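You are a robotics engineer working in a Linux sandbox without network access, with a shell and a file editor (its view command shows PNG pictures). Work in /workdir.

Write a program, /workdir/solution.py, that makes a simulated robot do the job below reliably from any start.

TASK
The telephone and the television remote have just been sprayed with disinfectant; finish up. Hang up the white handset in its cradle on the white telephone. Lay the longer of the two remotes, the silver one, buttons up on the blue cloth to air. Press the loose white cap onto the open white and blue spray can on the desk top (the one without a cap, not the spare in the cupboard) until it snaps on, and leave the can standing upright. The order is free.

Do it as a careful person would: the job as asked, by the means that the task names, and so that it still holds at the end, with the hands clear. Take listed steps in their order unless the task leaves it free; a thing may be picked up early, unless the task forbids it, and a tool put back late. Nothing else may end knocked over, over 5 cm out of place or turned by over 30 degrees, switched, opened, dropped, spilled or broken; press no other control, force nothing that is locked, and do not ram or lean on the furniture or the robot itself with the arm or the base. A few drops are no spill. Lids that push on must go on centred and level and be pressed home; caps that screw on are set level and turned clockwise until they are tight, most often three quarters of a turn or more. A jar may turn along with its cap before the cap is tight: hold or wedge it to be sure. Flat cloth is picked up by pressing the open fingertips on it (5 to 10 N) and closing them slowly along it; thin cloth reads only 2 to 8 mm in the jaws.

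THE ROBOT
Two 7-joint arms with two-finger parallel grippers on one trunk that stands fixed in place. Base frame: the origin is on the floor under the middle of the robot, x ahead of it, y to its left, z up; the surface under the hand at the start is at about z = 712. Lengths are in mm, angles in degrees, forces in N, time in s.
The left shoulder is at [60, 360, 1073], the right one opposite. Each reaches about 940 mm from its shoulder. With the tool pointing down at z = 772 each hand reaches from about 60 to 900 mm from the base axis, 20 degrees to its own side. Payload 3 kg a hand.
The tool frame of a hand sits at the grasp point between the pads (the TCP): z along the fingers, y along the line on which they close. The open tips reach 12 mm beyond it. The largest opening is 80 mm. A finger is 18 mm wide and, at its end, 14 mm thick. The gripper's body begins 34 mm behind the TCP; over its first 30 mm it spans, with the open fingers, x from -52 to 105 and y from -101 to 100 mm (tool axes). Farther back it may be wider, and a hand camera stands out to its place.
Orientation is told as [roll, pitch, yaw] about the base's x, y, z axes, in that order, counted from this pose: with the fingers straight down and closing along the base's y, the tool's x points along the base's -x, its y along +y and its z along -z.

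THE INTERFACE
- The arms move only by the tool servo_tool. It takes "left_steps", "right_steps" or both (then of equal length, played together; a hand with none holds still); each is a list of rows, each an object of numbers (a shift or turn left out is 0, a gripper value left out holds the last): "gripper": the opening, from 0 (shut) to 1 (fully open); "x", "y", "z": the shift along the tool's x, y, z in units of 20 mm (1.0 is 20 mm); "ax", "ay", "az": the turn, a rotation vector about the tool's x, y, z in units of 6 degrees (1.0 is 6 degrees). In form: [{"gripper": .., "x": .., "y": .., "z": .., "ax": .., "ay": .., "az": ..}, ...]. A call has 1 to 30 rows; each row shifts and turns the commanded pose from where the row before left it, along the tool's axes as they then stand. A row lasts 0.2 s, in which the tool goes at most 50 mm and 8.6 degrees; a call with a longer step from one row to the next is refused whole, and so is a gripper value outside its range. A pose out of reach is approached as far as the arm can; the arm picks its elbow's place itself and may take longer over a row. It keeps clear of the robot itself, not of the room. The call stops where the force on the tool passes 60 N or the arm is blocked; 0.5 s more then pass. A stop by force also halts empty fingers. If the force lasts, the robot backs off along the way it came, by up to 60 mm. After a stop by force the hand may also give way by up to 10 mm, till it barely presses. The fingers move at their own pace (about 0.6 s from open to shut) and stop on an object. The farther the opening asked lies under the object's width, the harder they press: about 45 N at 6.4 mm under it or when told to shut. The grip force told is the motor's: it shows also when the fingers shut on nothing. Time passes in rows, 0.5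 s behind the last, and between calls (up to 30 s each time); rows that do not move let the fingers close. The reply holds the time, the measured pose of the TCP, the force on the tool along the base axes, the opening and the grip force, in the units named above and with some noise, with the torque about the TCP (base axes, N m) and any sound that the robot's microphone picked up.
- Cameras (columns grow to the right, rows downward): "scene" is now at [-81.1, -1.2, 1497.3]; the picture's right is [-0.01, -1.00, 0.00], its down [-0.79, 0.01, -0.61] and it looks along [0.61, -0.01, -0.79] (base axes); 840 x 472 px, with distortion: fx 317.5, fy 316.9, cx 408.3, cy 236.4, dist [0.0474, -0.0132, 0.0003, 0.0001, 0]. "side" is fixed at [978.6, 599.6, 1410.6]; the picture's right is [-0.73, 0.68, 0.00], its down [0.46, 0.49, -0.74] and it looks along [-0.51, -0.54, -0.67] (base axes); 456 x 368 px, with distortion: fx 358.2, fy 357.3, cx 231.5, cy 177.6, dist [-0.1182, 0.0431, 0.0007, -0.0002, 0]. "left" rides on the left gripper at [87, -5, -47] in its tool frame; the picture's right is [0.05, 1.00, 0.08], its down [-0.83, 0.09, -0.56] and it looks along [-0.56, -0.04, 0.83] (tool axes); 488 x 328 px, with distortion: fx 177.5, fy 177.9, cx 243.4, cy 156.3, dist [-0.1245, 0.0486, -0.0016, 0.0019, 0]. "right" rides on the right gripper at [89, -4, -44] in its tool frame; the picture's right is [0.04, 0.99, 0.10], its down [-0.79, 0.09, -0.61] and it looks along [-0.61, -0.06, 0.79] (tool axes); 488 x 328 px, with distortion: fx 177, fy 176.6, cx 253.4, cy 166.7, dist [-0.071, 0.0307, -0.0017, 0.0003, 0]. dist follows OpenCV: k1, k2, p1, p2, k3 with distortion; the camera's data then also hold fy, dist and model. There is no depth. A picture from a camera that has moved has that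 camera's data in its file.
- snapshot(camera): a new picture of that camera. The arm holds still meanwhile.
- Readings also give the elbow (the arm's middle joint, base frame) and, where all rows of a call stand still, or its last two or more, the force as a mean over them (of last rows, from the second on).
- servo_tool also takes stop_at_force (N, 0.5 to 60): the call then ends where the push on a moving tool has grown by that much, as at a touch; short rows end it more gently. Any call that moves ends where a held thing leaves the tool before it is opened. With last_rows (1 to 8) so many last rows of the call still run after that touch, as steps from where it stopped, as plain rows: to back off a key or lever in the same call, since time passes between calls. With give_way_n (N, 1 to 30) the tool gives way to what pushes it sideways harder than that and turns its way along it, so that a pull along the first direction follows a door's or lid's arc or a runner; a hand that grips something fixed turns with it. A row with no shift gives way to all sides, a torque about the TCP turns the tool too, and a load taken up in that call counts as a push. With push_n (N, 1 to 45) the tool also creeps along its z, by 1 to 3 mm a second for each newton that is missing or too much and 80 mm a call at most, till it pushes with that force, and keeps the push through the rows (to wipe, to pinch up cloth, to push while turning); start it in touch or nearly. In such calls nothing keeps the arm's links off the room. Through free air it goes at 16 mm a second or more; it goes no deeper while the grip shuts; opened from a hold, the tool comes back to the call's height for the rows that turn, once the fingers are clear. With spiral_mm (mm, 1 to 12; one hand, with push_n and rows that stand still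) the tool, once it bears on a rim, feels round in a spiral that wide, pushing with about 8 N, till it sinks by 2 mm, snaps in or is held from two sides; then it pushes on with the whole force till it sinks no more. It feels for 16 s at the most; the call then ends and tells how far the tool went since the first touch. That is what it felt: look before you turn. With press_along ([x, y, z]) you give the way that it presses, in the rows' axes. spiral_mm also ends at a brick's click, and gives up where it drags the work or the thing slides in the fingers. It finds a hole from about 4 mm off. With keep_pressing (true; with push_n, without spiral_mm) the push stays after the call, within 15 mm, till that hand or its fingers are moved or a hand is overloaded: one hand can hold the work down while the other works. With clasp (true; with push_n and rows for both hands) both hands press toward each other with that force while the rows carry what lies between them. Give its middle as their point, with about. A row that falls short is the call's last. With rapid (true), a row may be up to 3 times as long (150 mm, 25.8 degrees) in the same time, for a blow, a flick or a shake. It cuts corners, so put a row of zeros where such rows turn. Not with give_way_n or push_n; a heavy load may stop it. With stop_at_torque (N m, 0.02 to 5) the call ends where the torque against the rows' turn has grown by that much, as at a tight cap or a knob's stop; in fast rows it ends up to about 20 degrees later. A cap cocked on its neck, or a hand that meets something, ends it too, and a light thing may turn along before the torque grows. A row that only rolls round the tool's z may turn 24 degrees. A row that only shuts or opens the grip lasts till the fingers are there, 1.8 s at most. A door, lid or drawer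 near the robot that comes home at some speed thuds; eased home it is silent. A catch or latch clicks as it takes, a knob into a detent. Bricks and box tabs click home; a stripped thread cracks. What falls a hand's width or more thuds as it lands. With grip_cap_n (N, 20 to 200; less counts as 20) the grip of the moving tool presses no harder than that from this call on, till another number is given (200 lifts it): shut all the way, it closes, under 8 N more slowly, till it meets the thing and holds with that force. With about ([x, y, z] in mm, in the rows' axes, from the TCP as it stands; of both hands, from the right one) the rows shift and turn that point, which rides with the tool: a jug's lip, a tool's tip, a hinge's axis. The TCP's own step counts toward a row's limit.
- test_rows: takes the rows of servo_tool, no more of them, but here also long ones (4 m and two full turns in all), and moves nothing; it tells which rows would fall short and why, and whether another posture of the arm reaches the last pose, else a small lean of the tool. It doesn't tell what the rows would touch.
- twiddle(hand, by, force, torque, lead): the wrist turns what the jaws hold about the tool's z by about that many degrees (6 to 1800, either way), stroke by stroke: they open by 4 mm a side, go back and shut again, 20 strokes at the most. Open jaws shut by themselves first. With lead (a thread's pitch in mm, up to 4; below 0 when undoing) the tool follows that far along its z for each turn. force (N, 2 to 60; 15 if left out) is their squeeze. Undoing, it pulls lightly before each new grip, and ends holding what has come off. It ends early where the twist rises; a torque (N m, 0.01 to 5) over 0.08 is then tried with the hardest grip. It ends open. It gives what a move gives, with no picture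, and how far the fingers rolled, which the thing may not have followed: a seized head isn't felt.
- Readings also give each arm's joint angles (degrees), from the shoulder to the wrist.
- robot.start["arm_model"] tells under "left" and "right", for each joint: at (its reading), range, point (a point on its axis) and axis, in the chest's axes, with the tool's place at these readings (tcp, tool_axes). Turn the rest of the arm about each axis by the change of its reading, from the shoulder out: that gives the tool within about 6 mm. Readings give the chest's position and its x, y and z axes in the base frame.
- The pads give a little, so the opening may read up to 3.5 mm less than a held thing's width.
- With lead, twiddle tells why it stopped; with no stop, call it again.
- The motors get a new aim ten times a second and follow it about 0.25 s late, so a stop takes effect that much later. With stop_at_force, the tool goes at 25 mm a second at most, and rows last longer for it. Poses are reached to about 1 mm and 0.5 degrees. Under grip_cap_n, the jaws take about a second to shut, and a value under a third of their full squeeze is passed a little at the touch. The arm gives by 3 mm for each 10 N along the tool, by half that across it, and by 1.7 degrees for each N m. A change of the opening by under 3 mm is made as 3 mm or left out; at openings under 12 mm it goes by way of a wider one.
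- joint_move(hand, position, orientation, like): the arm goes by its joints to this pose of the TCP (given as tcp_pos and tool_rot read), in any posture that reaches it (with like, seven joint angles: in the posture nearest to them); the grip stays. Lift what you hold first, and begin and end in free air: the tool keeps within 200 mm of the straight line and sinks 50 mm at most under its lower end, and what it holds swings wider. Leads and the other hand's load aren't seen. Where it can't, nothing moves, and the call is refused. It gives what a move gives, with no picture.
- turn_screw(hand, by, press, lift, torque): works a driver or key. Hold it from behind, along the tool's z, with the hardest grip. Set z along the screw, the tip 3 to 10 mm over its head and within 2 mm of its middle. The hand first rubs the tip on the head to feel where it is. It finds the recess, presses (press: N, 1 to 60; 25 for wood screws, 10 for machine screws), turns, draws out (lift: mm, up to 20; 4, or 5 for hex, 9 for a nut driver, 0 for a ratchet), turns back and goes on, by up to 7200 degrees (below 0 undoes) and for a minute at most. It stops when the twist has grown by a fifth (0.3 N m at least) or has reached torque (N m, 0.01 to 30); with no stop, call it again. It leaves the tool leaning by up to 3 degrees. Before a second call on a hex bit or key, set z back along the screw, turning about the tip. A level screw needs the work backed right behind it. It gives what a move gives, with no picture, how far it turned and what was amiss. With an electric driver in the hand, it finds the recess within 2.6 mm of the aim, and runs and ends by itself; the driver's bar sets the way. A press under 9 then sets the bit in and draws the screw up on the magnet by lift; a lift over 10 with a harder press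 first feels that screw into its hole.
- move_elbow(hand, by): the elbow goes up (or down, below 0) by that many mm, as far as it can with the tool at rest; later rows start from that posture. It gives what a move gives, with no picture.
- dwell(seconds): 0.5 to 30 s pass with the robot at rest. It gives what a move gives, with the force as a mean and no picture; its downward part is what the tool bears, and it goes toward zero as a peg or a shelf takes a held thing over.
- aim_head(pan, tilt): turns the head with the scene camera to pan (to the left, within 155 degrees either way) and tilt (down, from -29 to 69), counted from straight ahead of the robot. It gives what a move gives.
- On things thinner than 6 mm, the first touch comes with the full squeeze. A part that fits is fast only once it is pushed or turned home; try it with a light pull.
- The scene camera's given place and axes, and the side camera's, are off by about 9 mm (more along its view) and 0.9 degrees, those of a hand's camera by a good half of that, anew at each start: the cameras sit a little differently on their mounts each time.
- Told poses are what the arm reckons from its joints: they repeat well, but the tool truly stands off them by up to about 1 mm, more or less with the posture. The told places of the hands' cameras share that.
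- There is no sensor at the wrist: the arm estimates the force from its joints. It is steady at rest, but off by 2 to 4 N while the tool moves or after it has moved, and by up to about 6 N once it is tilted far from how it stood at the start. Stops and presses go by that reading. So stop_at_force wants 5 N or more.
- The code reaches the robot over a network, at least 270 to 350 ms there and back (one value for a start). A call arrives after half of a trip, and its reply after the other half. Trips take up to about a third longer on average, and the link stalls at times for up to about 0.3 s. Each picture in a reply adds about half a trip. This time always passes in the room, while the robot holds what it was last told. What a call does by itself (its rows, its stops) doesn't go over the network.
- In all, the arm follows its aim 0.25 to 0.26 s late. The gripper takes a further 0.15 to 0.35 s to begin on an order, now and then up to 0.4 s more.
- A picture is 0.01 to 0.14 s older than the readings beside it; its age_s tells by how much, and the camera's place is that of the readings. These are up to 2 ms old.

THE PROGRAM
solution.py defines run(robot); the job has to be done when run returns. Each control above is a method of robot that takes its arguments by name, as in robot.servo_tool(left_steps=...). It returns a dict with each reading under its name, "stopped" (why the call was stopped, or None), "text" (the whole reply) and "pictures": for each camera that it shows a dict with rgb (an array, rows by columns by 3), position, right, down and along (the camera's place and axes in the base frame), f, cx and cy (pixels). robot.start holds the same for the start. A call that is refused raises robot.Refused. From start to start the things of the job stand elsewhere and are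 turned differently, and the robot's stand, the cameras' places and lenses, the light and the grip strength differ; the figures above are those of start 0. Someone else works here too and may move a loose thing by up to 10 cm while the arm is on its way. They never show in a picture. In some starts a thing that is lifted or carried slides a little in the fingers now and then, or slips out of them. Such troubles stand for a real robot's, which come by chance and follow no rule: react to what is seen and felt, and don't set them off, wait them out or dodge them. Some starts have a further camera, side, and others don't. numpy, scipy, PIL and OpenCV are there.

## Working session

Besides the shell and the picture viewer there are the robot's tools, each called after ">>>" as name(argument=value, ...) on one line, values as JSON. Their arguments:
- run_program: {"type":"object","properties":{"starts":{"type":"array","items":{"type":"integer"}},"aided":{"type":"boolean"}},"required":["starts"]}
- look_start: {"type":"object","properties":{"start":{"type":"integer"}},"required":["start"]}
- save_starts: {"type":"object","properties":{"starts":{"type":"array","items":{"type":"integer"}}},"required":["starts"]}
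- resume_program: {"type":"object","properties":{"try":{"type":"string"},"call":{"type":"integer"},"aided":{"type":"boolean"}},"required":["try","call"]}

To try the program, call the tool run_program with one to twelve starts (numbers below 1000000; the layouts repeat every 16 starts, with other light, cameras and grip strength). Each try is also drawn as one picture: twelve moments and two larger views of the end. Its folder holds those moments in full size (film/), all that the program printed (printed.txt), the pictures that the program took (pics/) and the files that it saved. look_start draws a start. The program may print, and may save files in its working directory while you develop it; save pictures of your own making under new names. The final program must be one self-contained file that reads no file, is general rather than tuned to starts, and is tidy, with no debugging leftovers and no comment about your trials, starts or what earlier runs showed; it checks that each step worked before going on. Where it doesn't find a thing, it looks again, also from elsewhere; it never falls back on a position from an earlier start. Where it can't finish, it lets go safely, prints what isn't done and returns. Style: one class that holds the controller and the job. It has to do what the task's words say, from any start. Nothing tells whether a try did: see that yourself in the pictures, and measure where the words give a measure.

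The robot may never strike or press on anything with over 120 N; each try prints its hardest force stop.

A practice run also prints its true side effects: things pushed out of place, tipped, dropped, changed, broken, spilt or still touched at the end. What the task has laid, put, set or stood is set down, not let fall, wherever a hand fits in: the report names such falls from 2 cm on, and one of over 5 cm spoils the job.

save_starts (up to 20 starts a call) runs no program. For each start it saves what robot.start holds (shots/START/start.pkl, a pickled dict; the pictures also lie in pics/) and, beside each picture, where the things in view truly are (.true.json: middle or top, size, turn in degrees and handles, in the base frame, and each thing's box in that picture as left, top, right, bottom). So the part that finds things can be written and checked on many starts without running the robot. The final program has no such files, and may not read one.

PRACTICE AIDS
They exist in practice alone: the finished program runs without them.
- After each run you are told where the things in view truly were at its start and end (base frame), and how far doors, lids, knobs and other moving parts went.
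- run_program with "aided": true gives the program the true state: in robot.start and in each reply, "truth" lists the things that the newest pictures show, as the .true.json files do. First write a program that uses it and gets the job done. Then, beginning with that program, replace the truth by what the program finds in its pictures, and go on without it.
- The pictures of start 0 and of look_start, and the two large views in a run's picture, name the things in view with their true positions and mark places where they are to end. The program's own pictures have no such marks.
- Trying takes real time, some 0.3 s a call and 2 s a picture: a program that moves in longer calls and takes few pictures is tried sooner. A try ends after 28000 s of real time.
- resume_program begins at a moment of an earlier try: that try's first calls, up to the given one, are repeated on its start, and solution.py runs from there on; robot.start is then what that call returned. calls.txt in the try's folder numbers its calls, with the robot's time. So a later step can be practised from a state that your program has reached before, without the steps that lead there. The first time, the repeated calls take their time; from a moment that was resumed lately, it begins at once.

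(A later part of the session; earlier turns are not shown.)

>>> run_program(starts=[0,1])

```text
start 0: the program ran to its end; ended at 401 s after 197 calls; force stops 0; side effects: none; picture: runs/010_start0/film.png
truly, at the start (base frame, mm): telephone handset middle [572.0, 95.0, 733.0], turned -55.0 degrees; telephone cradle top [665.0, 323.0, 744.0], turned -91.0 degrees; television remote middle [349.0, -193.0, 723.0], turned 175.0 degrees; blue screen cloth middle [379.0, 176.0, 715.0], its own corners [[455.0, 250.0, 716.0], [309.0, 252.0, 715.0], [307.0, 107.0, 715.0], [451.0, 105.0, 715.0]], 100% lying open; disinfectant spray can middle [635.0, -61.0, 792.0], turned -64.0 degrees; disinfectant spray button middle [635.0, -61.0, 881.0], slid to -0.0 (shut 0.0, open 2.0); green fogger cap middle [439.0, 17.0, 838.0], turned -122.0 degrees; television remote last channel button middle [406.0, -198.0, 735.0], slid to -0.0 (shut 0.0, open 1.0); green fogger can middle [439.0, 17.0, 774.0], turned -122.0 degrees; black cleaner cap middle [424.0, -404.0, 869.0], turned 174.0 degrees; television remote number eight button middle [367.0, -194.0, 735.0], slid to -0.0 (shut 0.0, open 1.0); television remote number seven button middle [366.0, -207.0, 735.0], slid to -0.0 (shut 0.0, open 1.0); television remote number six button middle [350.0, -180.0, 735.0], slid to -0.0 (shut 0.0, open 1.0); television remote number five button middle [349.0, -193.0, 735.0], slid to -0.0 (shut 0.0, open 1.0); television remote number four button middle [348.0, -206.0, 735.0], slid to -0.0 (shut 0.0, open 1.0); television remote number three button middle [332.0, -178.0, 735.0], slid to -0.0 (shut 0.0, open 1.0)
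truly, at the end (base frame, mm): telephone handset middle [664.0, 324.0, 765.0], turned -91.0 degrees; telephone cradle top [665.0, 323.0, 744.0], turned -91.0 degrees; television remote middle [374.0, 175.0, 728.0], turned 131.0 degrees; blue screen cloth middle [379.0, 176.0, 715.0], its own corners [[453.0, 251.0, 715.0], [310.0, 251.0, 714.0], [307.0, 107.0, 715.0], [452.0, 105.0, 715.0]], 100% lying open; disinfectant spray can middle [634.0, -62.0, 792.0], turned -64.0 degrees; black cleaner cap middle [424.0, -404.0, 869.0], turned 174.0 degrees; stereo power button middle [489.0, 694.0, 797.0], slid to -0.0 (shut 0.0, open 2.0); stereo source button middle [519.0, 694.0, 797.0], slid to -0.0 (shut 0.0, open 2.0); stereo tuning knob middle [505.0, 748.0, 807.0], turned to 0.0 degrees (shut 0.0, open 270.0); black screen cleaner can middle [424.0, -404.0, 785.0], turned 174.0 degrees; second binder clip lever middle [459.0, -614.0, 733.0], turned to -0.0 degrees (shut 0.0, open 38.0); black dish middle [478.0, -614.0, 733.0], turned 179.0 degrees; binder clip middle [458.0, -609.0, 725.0], turned 5.0 degrees; first binder clip lever middle [497.0, -614.0, 733.0], turned to -0.0 degrees (shut 0.0, open 38.0)
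truly, parts that move: disinfectant spray button slides from 0 (shut) to 2 (open) mm: -0 at the start, -0 to -0 on the way, -0 at the end; television remote last channel button slides from 0 (shut) to 1 (open) mm: -0 at the start, -0 to -0 on the way, -0 at the end; television remote number eight button slides from 0 (shut) to 1 (open) mm: -0 at the start, -0 to -0 on the way, -0 at the end; television remote number seven button slides from 0 (shut) to 1 (open) mm: -0 at the start, -0 to -0 on the way, -0 at the end; television remote number six button slides from 0 (shut) to 1 (open) mm: -0 at the start, -0 to -0 on the way, -0 at the end; television remote number five button slides from 0 (shut) to 1 (open) mm: -0 at the start, -0 to -0 on the way, -0 at the end; television remote number four button slides from 0 (shut) to 1 (open) mm: -0 at the start, -0 to -0 on the way, -0 at the end; television remote number three button slides from 0 (shut) to 1 (open) mm: -0 at the start, -0 to -0 on the way, -0 at the end
 [-145.    0.    0.] [-181.    0.    0.] to [665. 322. 744.] phone 505 526
DEBUG follow handset [574.2  95.2 712.3] [0.9 0.1 0. ] 35.1 lean 0.0 1.0 131
DEBUG follow handset [574.1  94.8 712.3] [-0.  -0.4  0. ] 35.1 lean 0.0 0.99 207
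DEBUG follow handset [573.6  94.7 712.3] [-0.6 -0.   0. ] 35.0 lean 0.0 0.72 275
DEBUG take handset 37.3 37.9 44.9 [-0.1  0.7 -0. ]
DEBUG load [0.  1.  0.7] [0.  0.5 0.1] 0.69 0.68
DEBUG load [ 0.5  0.1 -0.5] [-0.  -0.6  0. ] 0.74 0.73
DEBUG put handset True [0.6 0.  0.8] [0.1, 0.5, 6.4] ['click']
DEBUG follow handset [665.8 322.3 745. ] [0.2 0.3 0.4] -0.8 lean 0.5 0.77 397
DEBUG follow phone [663.7 278.3 712.6] [0.  0.2 0.7] -1.1 lean 0.5 0.98 319
DEBUG done? handset [0.6 0.  0.5] 0.5 True None
DEBUG plan cap True left cost 11 at [ 0.  0. 26.] 53.393472856645715 [-20.   0.   0.] [20.  0.  0.] to [635. -61. 851.] can 352 625
DEBUG follow cap [325.6  39.3 713. ] [-0.2  0.1  0. ] 0.0 lean 0.0 1.0 42
DEBUG follow cap [326.  40. 713.] [0.4 0.7 0. ] 0.0 lean 0.0 1.0 75
DEBUG follow cap [325.8  40.2 713. ] [-0.2  0.1  0. ] 0.0 lean 0.0 1.0 108
DEBUG take cap 54.2 53.4 44.8 [-0.1  0.6  0.1]
DEBUG load [-0.   0.3  0.5] [ 0.   0.5 -0. ] 0.64 0.64
DEBUG follow can [634.2 -61.8 712.7] [-0.9 -0.5  0. ] 0.0 lean 0.0 0.73 34
DEBUG load [-0.   0.4 -0. ] [ 0. -0. -0.] 0.61 0.61
DEBUG follow can [634.1 -61.5 712.7] [-0.2  0.3  0. ] 0.0 lean 0.0 0.88 30
DEBUG put cap True [-0.2 -0.2  1. ] [-1.3, -1.2, 7.1] []
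DEBUG press 14 [634.2 -62.6 878.5] [-4.2, 0.7, 14.0] []
DEBUG press 20 [634.3 -62.8 877.7] [-2.3, -0.1, 15.9] ['snap']
DEBUG follow cap [634.2 -62.6 851.5] [ 0.1 -0.5  0.1] 40.1 lean 0.1 0.76 210
DEBUG follow can [633.9 -63.3 712.7] [-0.2 -1.8 -0. ] -0.0 lean 0.1 0.71 45
DEBUG done? cap [0.3 0.7 0. ] 0.1 True None
DEBUG plan remote True left cost 0 at [ 0.  0. 15.] 46.407410987551884 [-4.  0.  0.] [-49.   0.   0.] to [375. 174. 716.] cloth 554 309
DEBUG follow remote [ 347.2 -194.   713.4] [-1.3 -0.3  0. ] 174.3 lean 0.0 0.83 105
DEBUG follow remote [ 347.9 -193.4  713.4] [0.7 0.6 0. ] 174.3 lean 0.0 0.44 175
DEBUG follow remote [ 348.7 -193.1  713.4] [0.8 0.3 0. ] 174.3 lean 0.0 0.45 208
DEBUG take remote 46.4 46.4 44.7 [ 0.2  0.5 -0. ]
DEBUG load [-1.7 -0.1  1.2] [-0.   1.2 -0.8] 0.95 0.95
DEBUG load [ 0.2  0.3 -0.5] [ 0. -0.  0.] 0.91 0.91
DEBUG put remote True [ 0.5 -0.1  1.1] [-0.7, 0.6, 5.3] []
DEBUG follow remote [373.2 174.3 717.9] [-2.1  0.5  0.8] 131.3 lean 0.4 0.95 307
DEBUG done? remote [-7.6  0.4  1.9] 0.4 False True
All done.

start 1: the program ran to its end; ended at 938 s after 510 calls; force stops 0; side effects: none; picture: runs/010_start1/film.png
truly, at the start (base frame, mm): telephone handset middle [639.0, 123.0, 708.0], turned 134.0 degrees; telephone cradle top [647.0, 380.0, 719.0], turned -86.0 degrees; television remote middle [390.0, -123.0, 698.0], turned -11.0 degrees; blue screen cloth middle [380.0, 214.0, 691.0], its own corners [[448.0, 292.0, 691.0], [305.0, 282.0, 690.0], [316.0, 140.0, 690.0], [456.0, 151.0, 690.0]], 100% lying open; disinfectant spray can middle [586.0, -31.0, 766.0], turned -129.0 degrees; disinfectant spray button middle [586.0, -31.0, 853.0], slid to -0.0 (shut 0.0, open 2.0); telephone redial key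 middle [603.0, 316.0, 721.0], slid to -0.0 (shut 0.0, open 2.0); telephone flash key middle [605.0, 286.0, 721.0], slid to -0.0 (shut 0.0, open 2.0); telephone star key middle [629.0, 322.0, 721.0], slid to -0.0 (shut 0.0, open 2.0); telephone number zero key middle [630.0, 303.0, 721.0], slid to -0.0 (shut 0.0, open 2.0); coiled handset cord middle [623.0, 273.0, 721.0]; telephone hash key middle [632.0, 284.0, 721.0], slid to -0.0 (shut 0.0, open 2.0); telephone number seven key middle [648.0, 323.0, 721.0], slid to -0.0 (shut 0.0, open 2.0); telephone number eight key middle [649.0, 304.0, 721.0], slid to -0.0 (shut 0.0, open 2.0); telephone number nine key middle [650.0, 285.0, 721.0], slid to -0.0 (shut 0.0, open 2.0); telephone number four key middle [666.0, 324.0, 721.0], slid to -0.0 (shut 0.0, open 2.0)
truly, at the end (base frame, mm): telephone handset middle [644.0, 379.0, 740.0], turned -85.0 degrees; telephone cradle top [647.0, 380.0, 719.0], turned -86.0 degrees; television remote middle [378.0, 211.0, 703.0], turned -41.0 degrees; blue screen cloth middle [380.0, 214.0, 691.0], its own corners [[448.0, 292.0, 691.0], [305.0, 282.0, 690.0], [315.0, 140.0, 690.0], [457.0, 150.0, 690.0]], 100% lying open; disinfectant spray can middle [588.0, -44.0, 766.0], turned -129.0 degrees; stereo power button middle [445.0, 728.0, 771.0], slid to -0.0 (shut 0.0, open 2.0); black cleaner cap middle [471.0, -349.0, 841.0], turned 179.0 degrees; stereo source button middle [474.0, 730.0, 771.0], slid to -0.0 (shut 0.0, open 2.0); stereo tuning knob middle [456.0, 782.0, 780.0], turned to 0.0 degrees (shut 0.0, open 270.0)
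truly, parts that move: disinfectant spray button slides from 0 (shut) to 2 (open) mm: -0 at the start, -0 to -0 on the way, -0 at the end; telephone redial key slides from 0 (shut) to 2 (open) mm: -0 at the start, -0 to -0 on the way, -0 at the end; telephone flash key slides from 0 (shut) to 2 (open) mm: -0 at the start, -0 to -0 on the way, -0 at the end; telephone star key slides from 0 (shut) to 2 (open) mm: -0 at the start, -0 to -0 on the way, -0 at the end; telephone number zero key slides from 0 (shut) to 2 (open) mm: -0 at the start, -0 to -0 on the way, -0 at the end; telephone hash key slides from 0 (shut) to 2 (open) mm: -0 at the start, -0 to -0 on the way, -0 at the end; telephone number seven key slides from 0 (shut) to 2 (open) mm: -0 at the start, -0 to -0 on the way, -0 at the end; telephone number eight key slides from 0 (shut) to 2 (open) mm: -0 at the start, -0 to -0 on the way, -0 at the end
5
DEBUG done? cap [ 0.1 -0.8  0.6] 0.4 False None
DEBUG plan cap True left cost 22 at [ 0.  0. 25.] 52.1815064790717 [-120.    0.    0.] [-120.    0.    0.] to [587. -37. 824.] can 573 572
DEBUG follow cap [588.4 -37.7 825. ] [1.5 0.3 0. ] 40.0 lean 0.4 0.52 92
DEBUG follow cap [588.1 -37.7 825. ] [-0.3  0.   0. ] 40.0 lean 0.4 0.55 89
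DEBUG follow cap [589.1 -37.  825. ] [1.  0.7 0. ] 40.0 lean 0.4 0.5 127
DEBUG take cap 53.3 52.2 32.2 [ 0.1 -0.3  0.7]
DEBUG load [ 0.4 -0.   0.3] [ 0.   0.1 -0. ] 0.57 0.57
DEBUG follow can [586.7 -37.6 688.8] [-0.2 -0.3  0. ] -0.0 lean 1.2 0.13 46
Trouble: the can is no longer where it was
DEBUG load [-0.  -0.3 -0.7] [-0.   0.1 -0. ] 0.59 0.6
DEBUG load [ 0.  -0.2  0.7] [-0.   0.1 -0. ] 0.54 0.54
DEBUG put cap True [-0.2 -0.8 -0.1] [1.2, 0.9, 3.5] []
DEBUG follow cap [587.3 -40.5 824.9] [-1.6 -2.7 -0. ] 40.1 lean 0.3 0.78 206
DEBUG follow can [587.3 -39.7 688.8] [ 0.4 -2.4 -0. ] -0.0 lean 1.3 0.8 45
DEBUG done? cap [ 0.  -0.8  0.5] 0.3 False None
DEBUG plan cap True left cost 22 at [ 0.  0. 25.] 52.1815064790717 [-120.    0.    0.] [-100.    0.    0.] to [587. -40. 824.] can 574 574
DEBUG follow cap [588.6 -40.2 824.9] [1.3 0.3 0. ] 40.1 lean 0.3 0.53 92
DEBUG follow cap [588.5 -40.3 824.9] [-0.1 -0.1  0. ] 40.1 lean 0.3 0.55 89
DEBUG follow cap [588.9 -39.9 824.9] [0.5 0.4 0. ] 40.1 lean 0.3 0.53 126
DEBUG take cap 53.3 52.2 31.4 [-0.4  0.   0.4]
DEBUG load [5.  0.8 0.3] [-0.   0.1 -0. ] 0.62 0.49
DEBUG follow can [587.7 -39.6 688.8] [0.5 0.1 0. ] -0.0 lean 1.3 0.17 36
Trouble: the can is no longer where it was
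DEBUG load [-3.4 -0.8 -0.6] [-0.   0.1  0. ] 0.57 0.55
DEBUG load [-0.1 -0.   0.7] [-0.   0.1 -0. ] 0.52 0.45
DEBUG put cap True [ 0.7 -1.  -0.3] [0.3, 0.9, 5.3] []
DEBUG plan remote True left cost 0 at [ 0.  0. 15.] 45.35401965003428 [-11.   0.   0.] [-41.   0.   0.] to [379. 212. 691.] cloth 523 308
DEBUG follow remote [ 389.9 -123.3  688.9] [-0.9 -0.4  0. ] 168.7 lean 0.0 0.98 129
DEBUG follow remote [ 391.5 -122.9  688.9] [1.6 0.5 0. ] 168.5 lean 0.0 0.53 189
DEBUG follow remote [ 392.9 -123.   688.9] [ 1.4 -0.1  0. ] 168.4 lean 0.0 0.42 234
DEBUG take remote 45.6 45.4 31.9 [-0.1  0.6  0.1]
DEBUG load [0.4 0.6 0.4] [ 0.  -1.4 -0.6] 0.94 0.94
DEBUG load [0.1 0.1 0.3] [-0.  -0.1 -0.1] 0.87 0.86
DEBUG put remote True [ 0.9 -0.6  1.5] [0.5, 1.2, 3.8] []
DEBUG follow remote [377.6 211.8 693.9] [-1.9  0.1  1.1] 138.9 lean 0.8 0.9 368
DEBUG done? remote [-3.6 -0.6  2.6] 0.8 False True
Not done: capping the spray can
```

```bash
cd /workdir && ls dev && cat runs/010_start1/printed.txt | cut -c1-220 | head -150
```

```text
__pycache__
c6.py
calib.py
collect.py
data.py
lib.py
m0.png
m1.png
m2.png
m3.png
mk.sh
mont.py
p1.py
p2.py
p3.py
p4.py
sf2.py
shapefit.py
sol.py
t1.py
t2.py
t3.py
t4.py
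t5.py
t6.py
t7.py
t8.py
truth.py
v.png
DEBUG find handset [([636.7, 122.3, 688.7], 0.96, 0.84), ([645.6, 385.3, 688.1], 0.35, 0.53)]
DEBUG find phone [([648.6, 337.6, 689.0], 0.91, 0.82)]
DEBUG find cap [([334.9, 91.1, 689.1], 0.98, 0.73), ([685.3, 170.6, 688.2], 0.41, 0.72)]
DEBUG find handset [([636.7, 122.3, 688.7], 0.96, 0.93)]
DEBUG find cap [([334.9, 91.1, 689.4], 0.98, 0.68)]
DEBUG find remote [([390.9, -123.0, 688.8], 0.88, 0.87)]
DEBUG find phone [([648.6, 337.6, 689.0], 0.91, 0.75)]
DEBUG find can [([585.6, -30.5, 688.8], 0.77, 0.32)]
DEBUG [378.74395203 205.10955951 696.62782991] 688.3777917133261 0.9753552612910598 [(np.float64(688.7690968725504), np.float64(0.9753552612910598)), (np.float64(689.0693110901483), np.float64(0.9749001309595593)), (np.f
DEBUG plan handset True left cost 13 at [ 0.  0. 30.] 37.06349992906027 [-136.    0.    0.] [4. 0. 0.] to [646. 380. 720.] phone 556 512
DEBUG follow handset [637.4 122.4 688.8] [0.7 0.1 0. ] -135.6 lean 0.0 0.99 158
DEBUG follow handset [637.2 121.7 688.8] [-0.2 -0.7  0. ] -135.6 lean 0.0 0.97 244
DEBUG follow handset [637.5 121.3 688.8] [ 0.3 -0.5  0. ] -135.2 lean 0.0 0.46 311
DEBUG take handset 36.5 37.1 31.6 [ 0.  -0.2 -0.4]
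DEBUG load [0.6 0.3 1.1] [-0.   0.6  0.2] 0.58 0.58
DEBUG load [-0.1  0.1  0.2] [ 0.  -0.2  0.3] 0.55 0.55
DEBUG put handset True [ 0.3  0.3 -1.2] [1.2, -0.4, 4.5] ['click']
DEBUG follow handset [646.2 379.9 720.6] [-0.3 -0.8  1.6] 4.7 lean 0.3 0.68 466
DEBUG follow phone [649.2 338.4 689.2] [0.6 0.8 0.2] 3.8 lean 0.4 0.95 392
DEBUG done? handset [-0.7 -1.3  0.2] 0.3 True None
DEBUG plan cap True left cost 11 at [ 0.  0. 25.] 52.1815064790717 [-20.   0.   0.] [20.  0.  0.] to [586. -31. 824.] can 333 567
DEBUG follow cap [334.6  91.6 689.6] [-0.3  0.5  0. ] 0.0 lean 0.0 1.0 53
DEBUG follow cap [334.8  92.  689.6] [0.1 0.4 0. ] 0.0 lean 0.0 1.0 89
DEBUG follow cap [334.8  92.3 689.6] [0.1 0.3 0. ] 0.0 lean 0.0 0.94 127
DEBUG take cap 51.9 52.2 31.7 [-0.1  0.6 -0.4]
DEBUG load [ 0.1  0.5 -0. ] [-0.   0.1 -0. ] 0.92 0.89
DEBUG follow can [586.3 -30.2 688.9] [0.7 0.3 0. ] 0.0 lean 0.0 0.69 46
DEBUG load [-0.3 -0.1  0.4] [-0. -0. -0.] 0.84 0.84
DEBUG follow can [586.2 -30.  688.9] [-0.1  0.1  0. ] 0.0 lean 0.0 0.67 43
DEBUG put cap True [-0.3 -0.3  1.4] [-0.4, 1.7, 6.7] []
DEBUG press 14 [586. -31. 852.] [-1.9, 2.3, 13.6] []
DEBUG press 20 [586.5 -31.  851.5] [-2.6, 3.8, 19.3] []
DEBUG press 26 [586.8 -31.4 851.1] [-4.0, 3.4, 27.2] ['snap']
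Trouble: the left hand did not get where it was sent
DEBUG follow cap [585.7 -31.8 824.5] [-1.  -0.9 -0.5] 40.1 lean 0.2 0.78 205
DEBUG follow can [586.  -31.6 688.9] [-0.1 -1.6 -0. ] -0.0 lean 0.3 0.82 46
DEBUG done? cap [-0.3 -0.2  0. ] 0.2 None None
DEBUG plan cap True left cost 21 at [ 0.  0. 25.] 52.1815064790717 [-80.   0.   0.] [-80.   0.   0.] to [586. -32. 824.] can 568 568
DEBUG follow cap [585.5 -28.2 824.5] [-0.2  3.6  0. ] 40.1 lean 0.2 0.36 93
DEBUG follow cap [585.4 -28.  824.5] [-0.1  0.1  0. ] 40.1 lean 0.2 0.42 89
DEBUG follow cap [586.4 -26.7 824.5] [1.  1.3 0. ] 40.1 lean 0.2 0.34 127
Trouble: the cap is no longer where it was
DEBUG follow cap [586.  -31.7 824.6] [ 0.6 -3.6  0.2] 40.1 lean 0.2 0.79 205
DEBUG follow can [586.2 -31.4 688.9] [0.2 0.2 0. ] -0.0 lean 0.6 0.79 45
DEBUG done? cap [-0.2 -0.3  0.2] 0.2 None None
DEBUG plan cap True left cost 22 at [ 0.  0. 25.] 52.1815064790717 [-100.    0.    0.] [-120.    0.    0.] to [586. -31. 824.] can 568 568
DEBUG follow cap [586.8 -27.7 824.6] [0.8 4.  0. ] 40.1 lean 0.2 0.44 93
DEBUG follow cap [586.8 -27.7 824.6] [-0. -0.  0.] 40.1 lean 0.2 0.48 89
DEBUG follow cap [588.2 -26.9 824.6] [1.4 0.8 0. ] 40.1 lean 0.2 0.39 127
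DEBUG take cap 53.1 52.2 32.1 [-0.1  0.   0.2]
DEBUG load [-2.2 -0.4 -0.2] [0.  0.2 0. ] 0.6 0.59
DEBUG follow can [585.1 -33.7 688.9] [-1.2 -2.4  0. ] -0.0 lean 0.6 0.06 49
Trouble: the can is no longer where it was
DEBUG load [ 3.9  0.9 -0.1] [-0.   0.2  0. ] 0.7 0.59
DEBUG load [ 0.3  0.  -0.4] [ 0.  -0.1  0. ] 0.7 0.7
DEBUG put cap True [0.7 0.  0.7] [-1.0, 2.4, 5.8] []
DEBUG follow cap [586.7 -33.5 825.2] [-2.2 -6.7 -0.2] 40.0 lean 0.2 0.79 206
DEBUG follow can [586.8 -33.  688.9] [ 0.6 -1.7 -0. ] -0.0 lean 0.8 0.82 44
DEBUG done? cap [-0.1 -0.5  0.7] 0.2 False None
DEBUG plan cap True left cost 22 at [ 0.  0. 25.] 52.1815064790717 [-120.    0.    0.] [-120.    0.    0.] to [587. -33. 824.] can 570 570
DEBUG follow cap [588.  -33.  825.2] [1.3 0.6 0. ] 40.0 lean 0.2 0.53 92
DEBUG follow cap [587.7 -33.1 825.2] [-0.3 -0.2  0. ] 40.0 lean 0.2 0.53 89
DEBUG follow cap [588.2 -32.6 825.2] [0.5 0.5 0. ] 40.0 lean 0.2 0.53 126
DEBUG take cap 53.3 52.2 32.2 [-0.2 -0.2  0.2]
DEBUG load [ 1.6 -0.3 -0.2] [0. 0. 0.] 0.57 0.57
DEBUG follow can [586.2 -33.3 688.9] [-0.6 -0.3  0. ] -0.0 lean 0.8 0.1 48
Trouble: the can is no longer where it was
DEBUG load [-0.3 -0.4  0. ] [0. 0. 0.] 0.59 0.5
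DEBUG load [-0.5  0.2  0.6] [ 0.  0. -0.] 0.5 0.44
DEBUG put cap True [-0.2 -0.4 -0.6] [0.4, 2.9, 5.5] []
DEBUG follow cap [586.7 -34.8 825. ] [-1.3 -1.8  0.4] 40.0 lean 0.2 0.79 208
DEBUG follow can [586.8 -34.3 688.9] [-0.  -1.3 -0. ] -0.0 lean 1.0 0.81 45
DEBUG done? cap [-0.1 -0.5  0.5] 0.2 False None
DEBUG plan cap True left cost 22 at [ 0.  0. 25.] 52.1815064790717 [-100.    0.    0.] [-100.    0.    0.] to [587. -34. 824.] can 570 570
DEBUG follow cap [588.1 -31.  825. ] [1.4 3.8 0. ] 40.0 lean 0.2 0.43 92
DEBUG follow cap [587.9 -30.8 825. ] [-0.1  0.2  0. ] 40.0 lean 0.2 0.44 89
DEBUG follow cap [589.6 -30.  825. ] [1.7 0.8 0. ] 40.0 lean 0.2 0.41 127
DEBUG take cap 52.9 52.2 31.7 [-0.  -0.4  0.4]
DEBUG load [1.2 0.8 0.7] [ 0.   0.1 -0. ] 0.7 0.7
DEBUG follow can [586.8 -36.3 688.9] [-0. -2.  0.] -0.0 lean 1.0 0.06 42
Trouble: the can is no longer where it was
DEBUG load [-0.4  0.  -0.3] [0.  0.2 0. ] 0.72 0.72
DEBUG load [ 1.  -0.2 -0.8] [-0.  0. -0.] 0.73 0.73
DEBUG put cap True [ 0.6 -0.8  0.6] [0.8, 1.0, 4.2] []
DEBUG follow cap [586.9 -38.1 825. ] [-3.3 -7.2 -0.6] 40.0 lean 0.4 0.78 207
DEBUG follow can [586.8 -37.3 688.8] [-0.  -2.9 -0. ] -0.0 lean 1.2 0.82 45
DEBUG done? cap [ 0.1 -0.8  0.6] 0.4 False None
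DEBUG plan cap True left cost 22 at [ 0.  0. 25.] 52.1815064790717 [-120.    0.    0.] [-120.    0.    0.] to [587. -37. 824.] can 573 572
DEBUG follow cap [588.4 -37.7 825. ] [1.5 0.3 0. ] 40.0 lean 0.4 0.52 92
DEBUG follow cap [588.1 -37.7 825. ] [-0.3  0.   0. ] 40.0 lean 0.4 0.55 89
DEBUG follow cap [589.1 -37.  825. ] [1.  0.7 0. ] 40.0 lean 0.4 0.5 127
DEBUG take cap 53.3 52.2 32.2 [ 0.1 -0.3  0.7]
DEBUG load [ 0.4 -0.   0.3] [ 0.   0.1 -0. ] 0.57 0.57
DEBUG follow can [586.7 -37.6 688.8] [-0.2 -0.3  0. ] -0.0 lean 1.2 0.13 46
Trouble: the can is no longer where it was
DEBUG load [-0.  -0.3 -0.7] [-0.   0.1 -0. ] 0.59 0.6
DEBUG load [ 0.  -0.2  0.7] [-0.   0.1 -0. ] 0.54 0.54
DEBUG put cap True [-0.2 -0.8 -0.1] [1.2, 0.9, 3.5] []
DEBUG follow cap [587.3 -40.5 824.9] [-1.6 -2.7 -0. ] 40.1 lean 0.3 0.78 206
DEBUG follow can [587.3 -39.7 688.8] [ 0.4 -2.4 -0. ] -0.0 lean 1.3 0.8 45
DEBUG done? cap [ 0.  -0.8  0.5] 0.3 False None
DEBUG plan cap True left cost 22 at [ 0.  0. 25.] 52.1815064790717 [-120.    0.    0.] [-100.    0.    0.] to [587. -40. 824.] can 574 574
DEBUG follow cap [588.6 -40.2 824.9] [1.3 0.3 0. ] 40.1 lean 0.3 0.53 92
DEBUG follow cap [588.5 -40.3 824.9] [-0.1 -0.1  0. ] 40.1 lean 0.3 0.55 89
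DEBUG follow cap [588.9 -39.9 824.9] [0.5 0.4 0. ] 40.1 lean 0.3 0.53 126
DEBUG take cap 53.3 52.2 31.4 [-0.4  0.   0.4]
DEBUG load [5.  0.8 0.3] [-0.   0.1 -0. ] 0.62 0.49
DEBUG follow can [587.7 -39.6 688.8] [0.5 0.1 0. ] -0.0 lean 1.3 0.17 36
Trouble: the can is no longer where it was
DEBUG load [-3.4 -0.8 -0.6] [-0.   0.1  0. ] 0.57 0.55
DEBUG load [-0.1 -0.   0.7] [-0.   0.1 -0. ] 0.52 0.45
DEBUG put cap True [ 0.7 -1.  -0.3] [0.3, 0.9, 5.3] []
DEBUG plan remote True left cost 0 at [ 0.  0. 15.] 45.35401965003428 [-11.   0.   0.] [-41.   0.   0.] to [379. 212. 691.] cloth 523 308
DEBUG follow remote [ 389.9 -123.3  688.9] [-0.9 -0.4  0. ] 168.7 lean 0.0 0.98 129
DEBUG follow remote [ 391.5 -122.9  688.9] [1.6 0.5 0. ] 168.5 lean 0.0 0.53 189
DEBUG follow remote [ 392.9 -123.   688.9] [ 1.4 -0.1  0. ] 168.4 lean 0.0 0.42 234
DEBUG take remote 45.6 45.4 31.9 [-0.1  0.6  0.1]
DEBUG load [0.4 0.6 0.4] [ 0.  -1.4 -0.6] 0.94 0.94
DEBUG load [0.1 0.1 0.3] [-0.  -0.1 -0.1] 0.87 0.86
DEBUG put remote True [ 0.9 -0.6  1.5] [0.5, 1.2, 3.8] []
DEBUG follow remote [377.6 211.8 693.9] [-1.9  0.1  1.1] 138.9 lean 0.8 0.9 368
DEBUG done? remote [-3.6 -0.6  2.6] 0.8 False True
Not done: capping the spray can
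```

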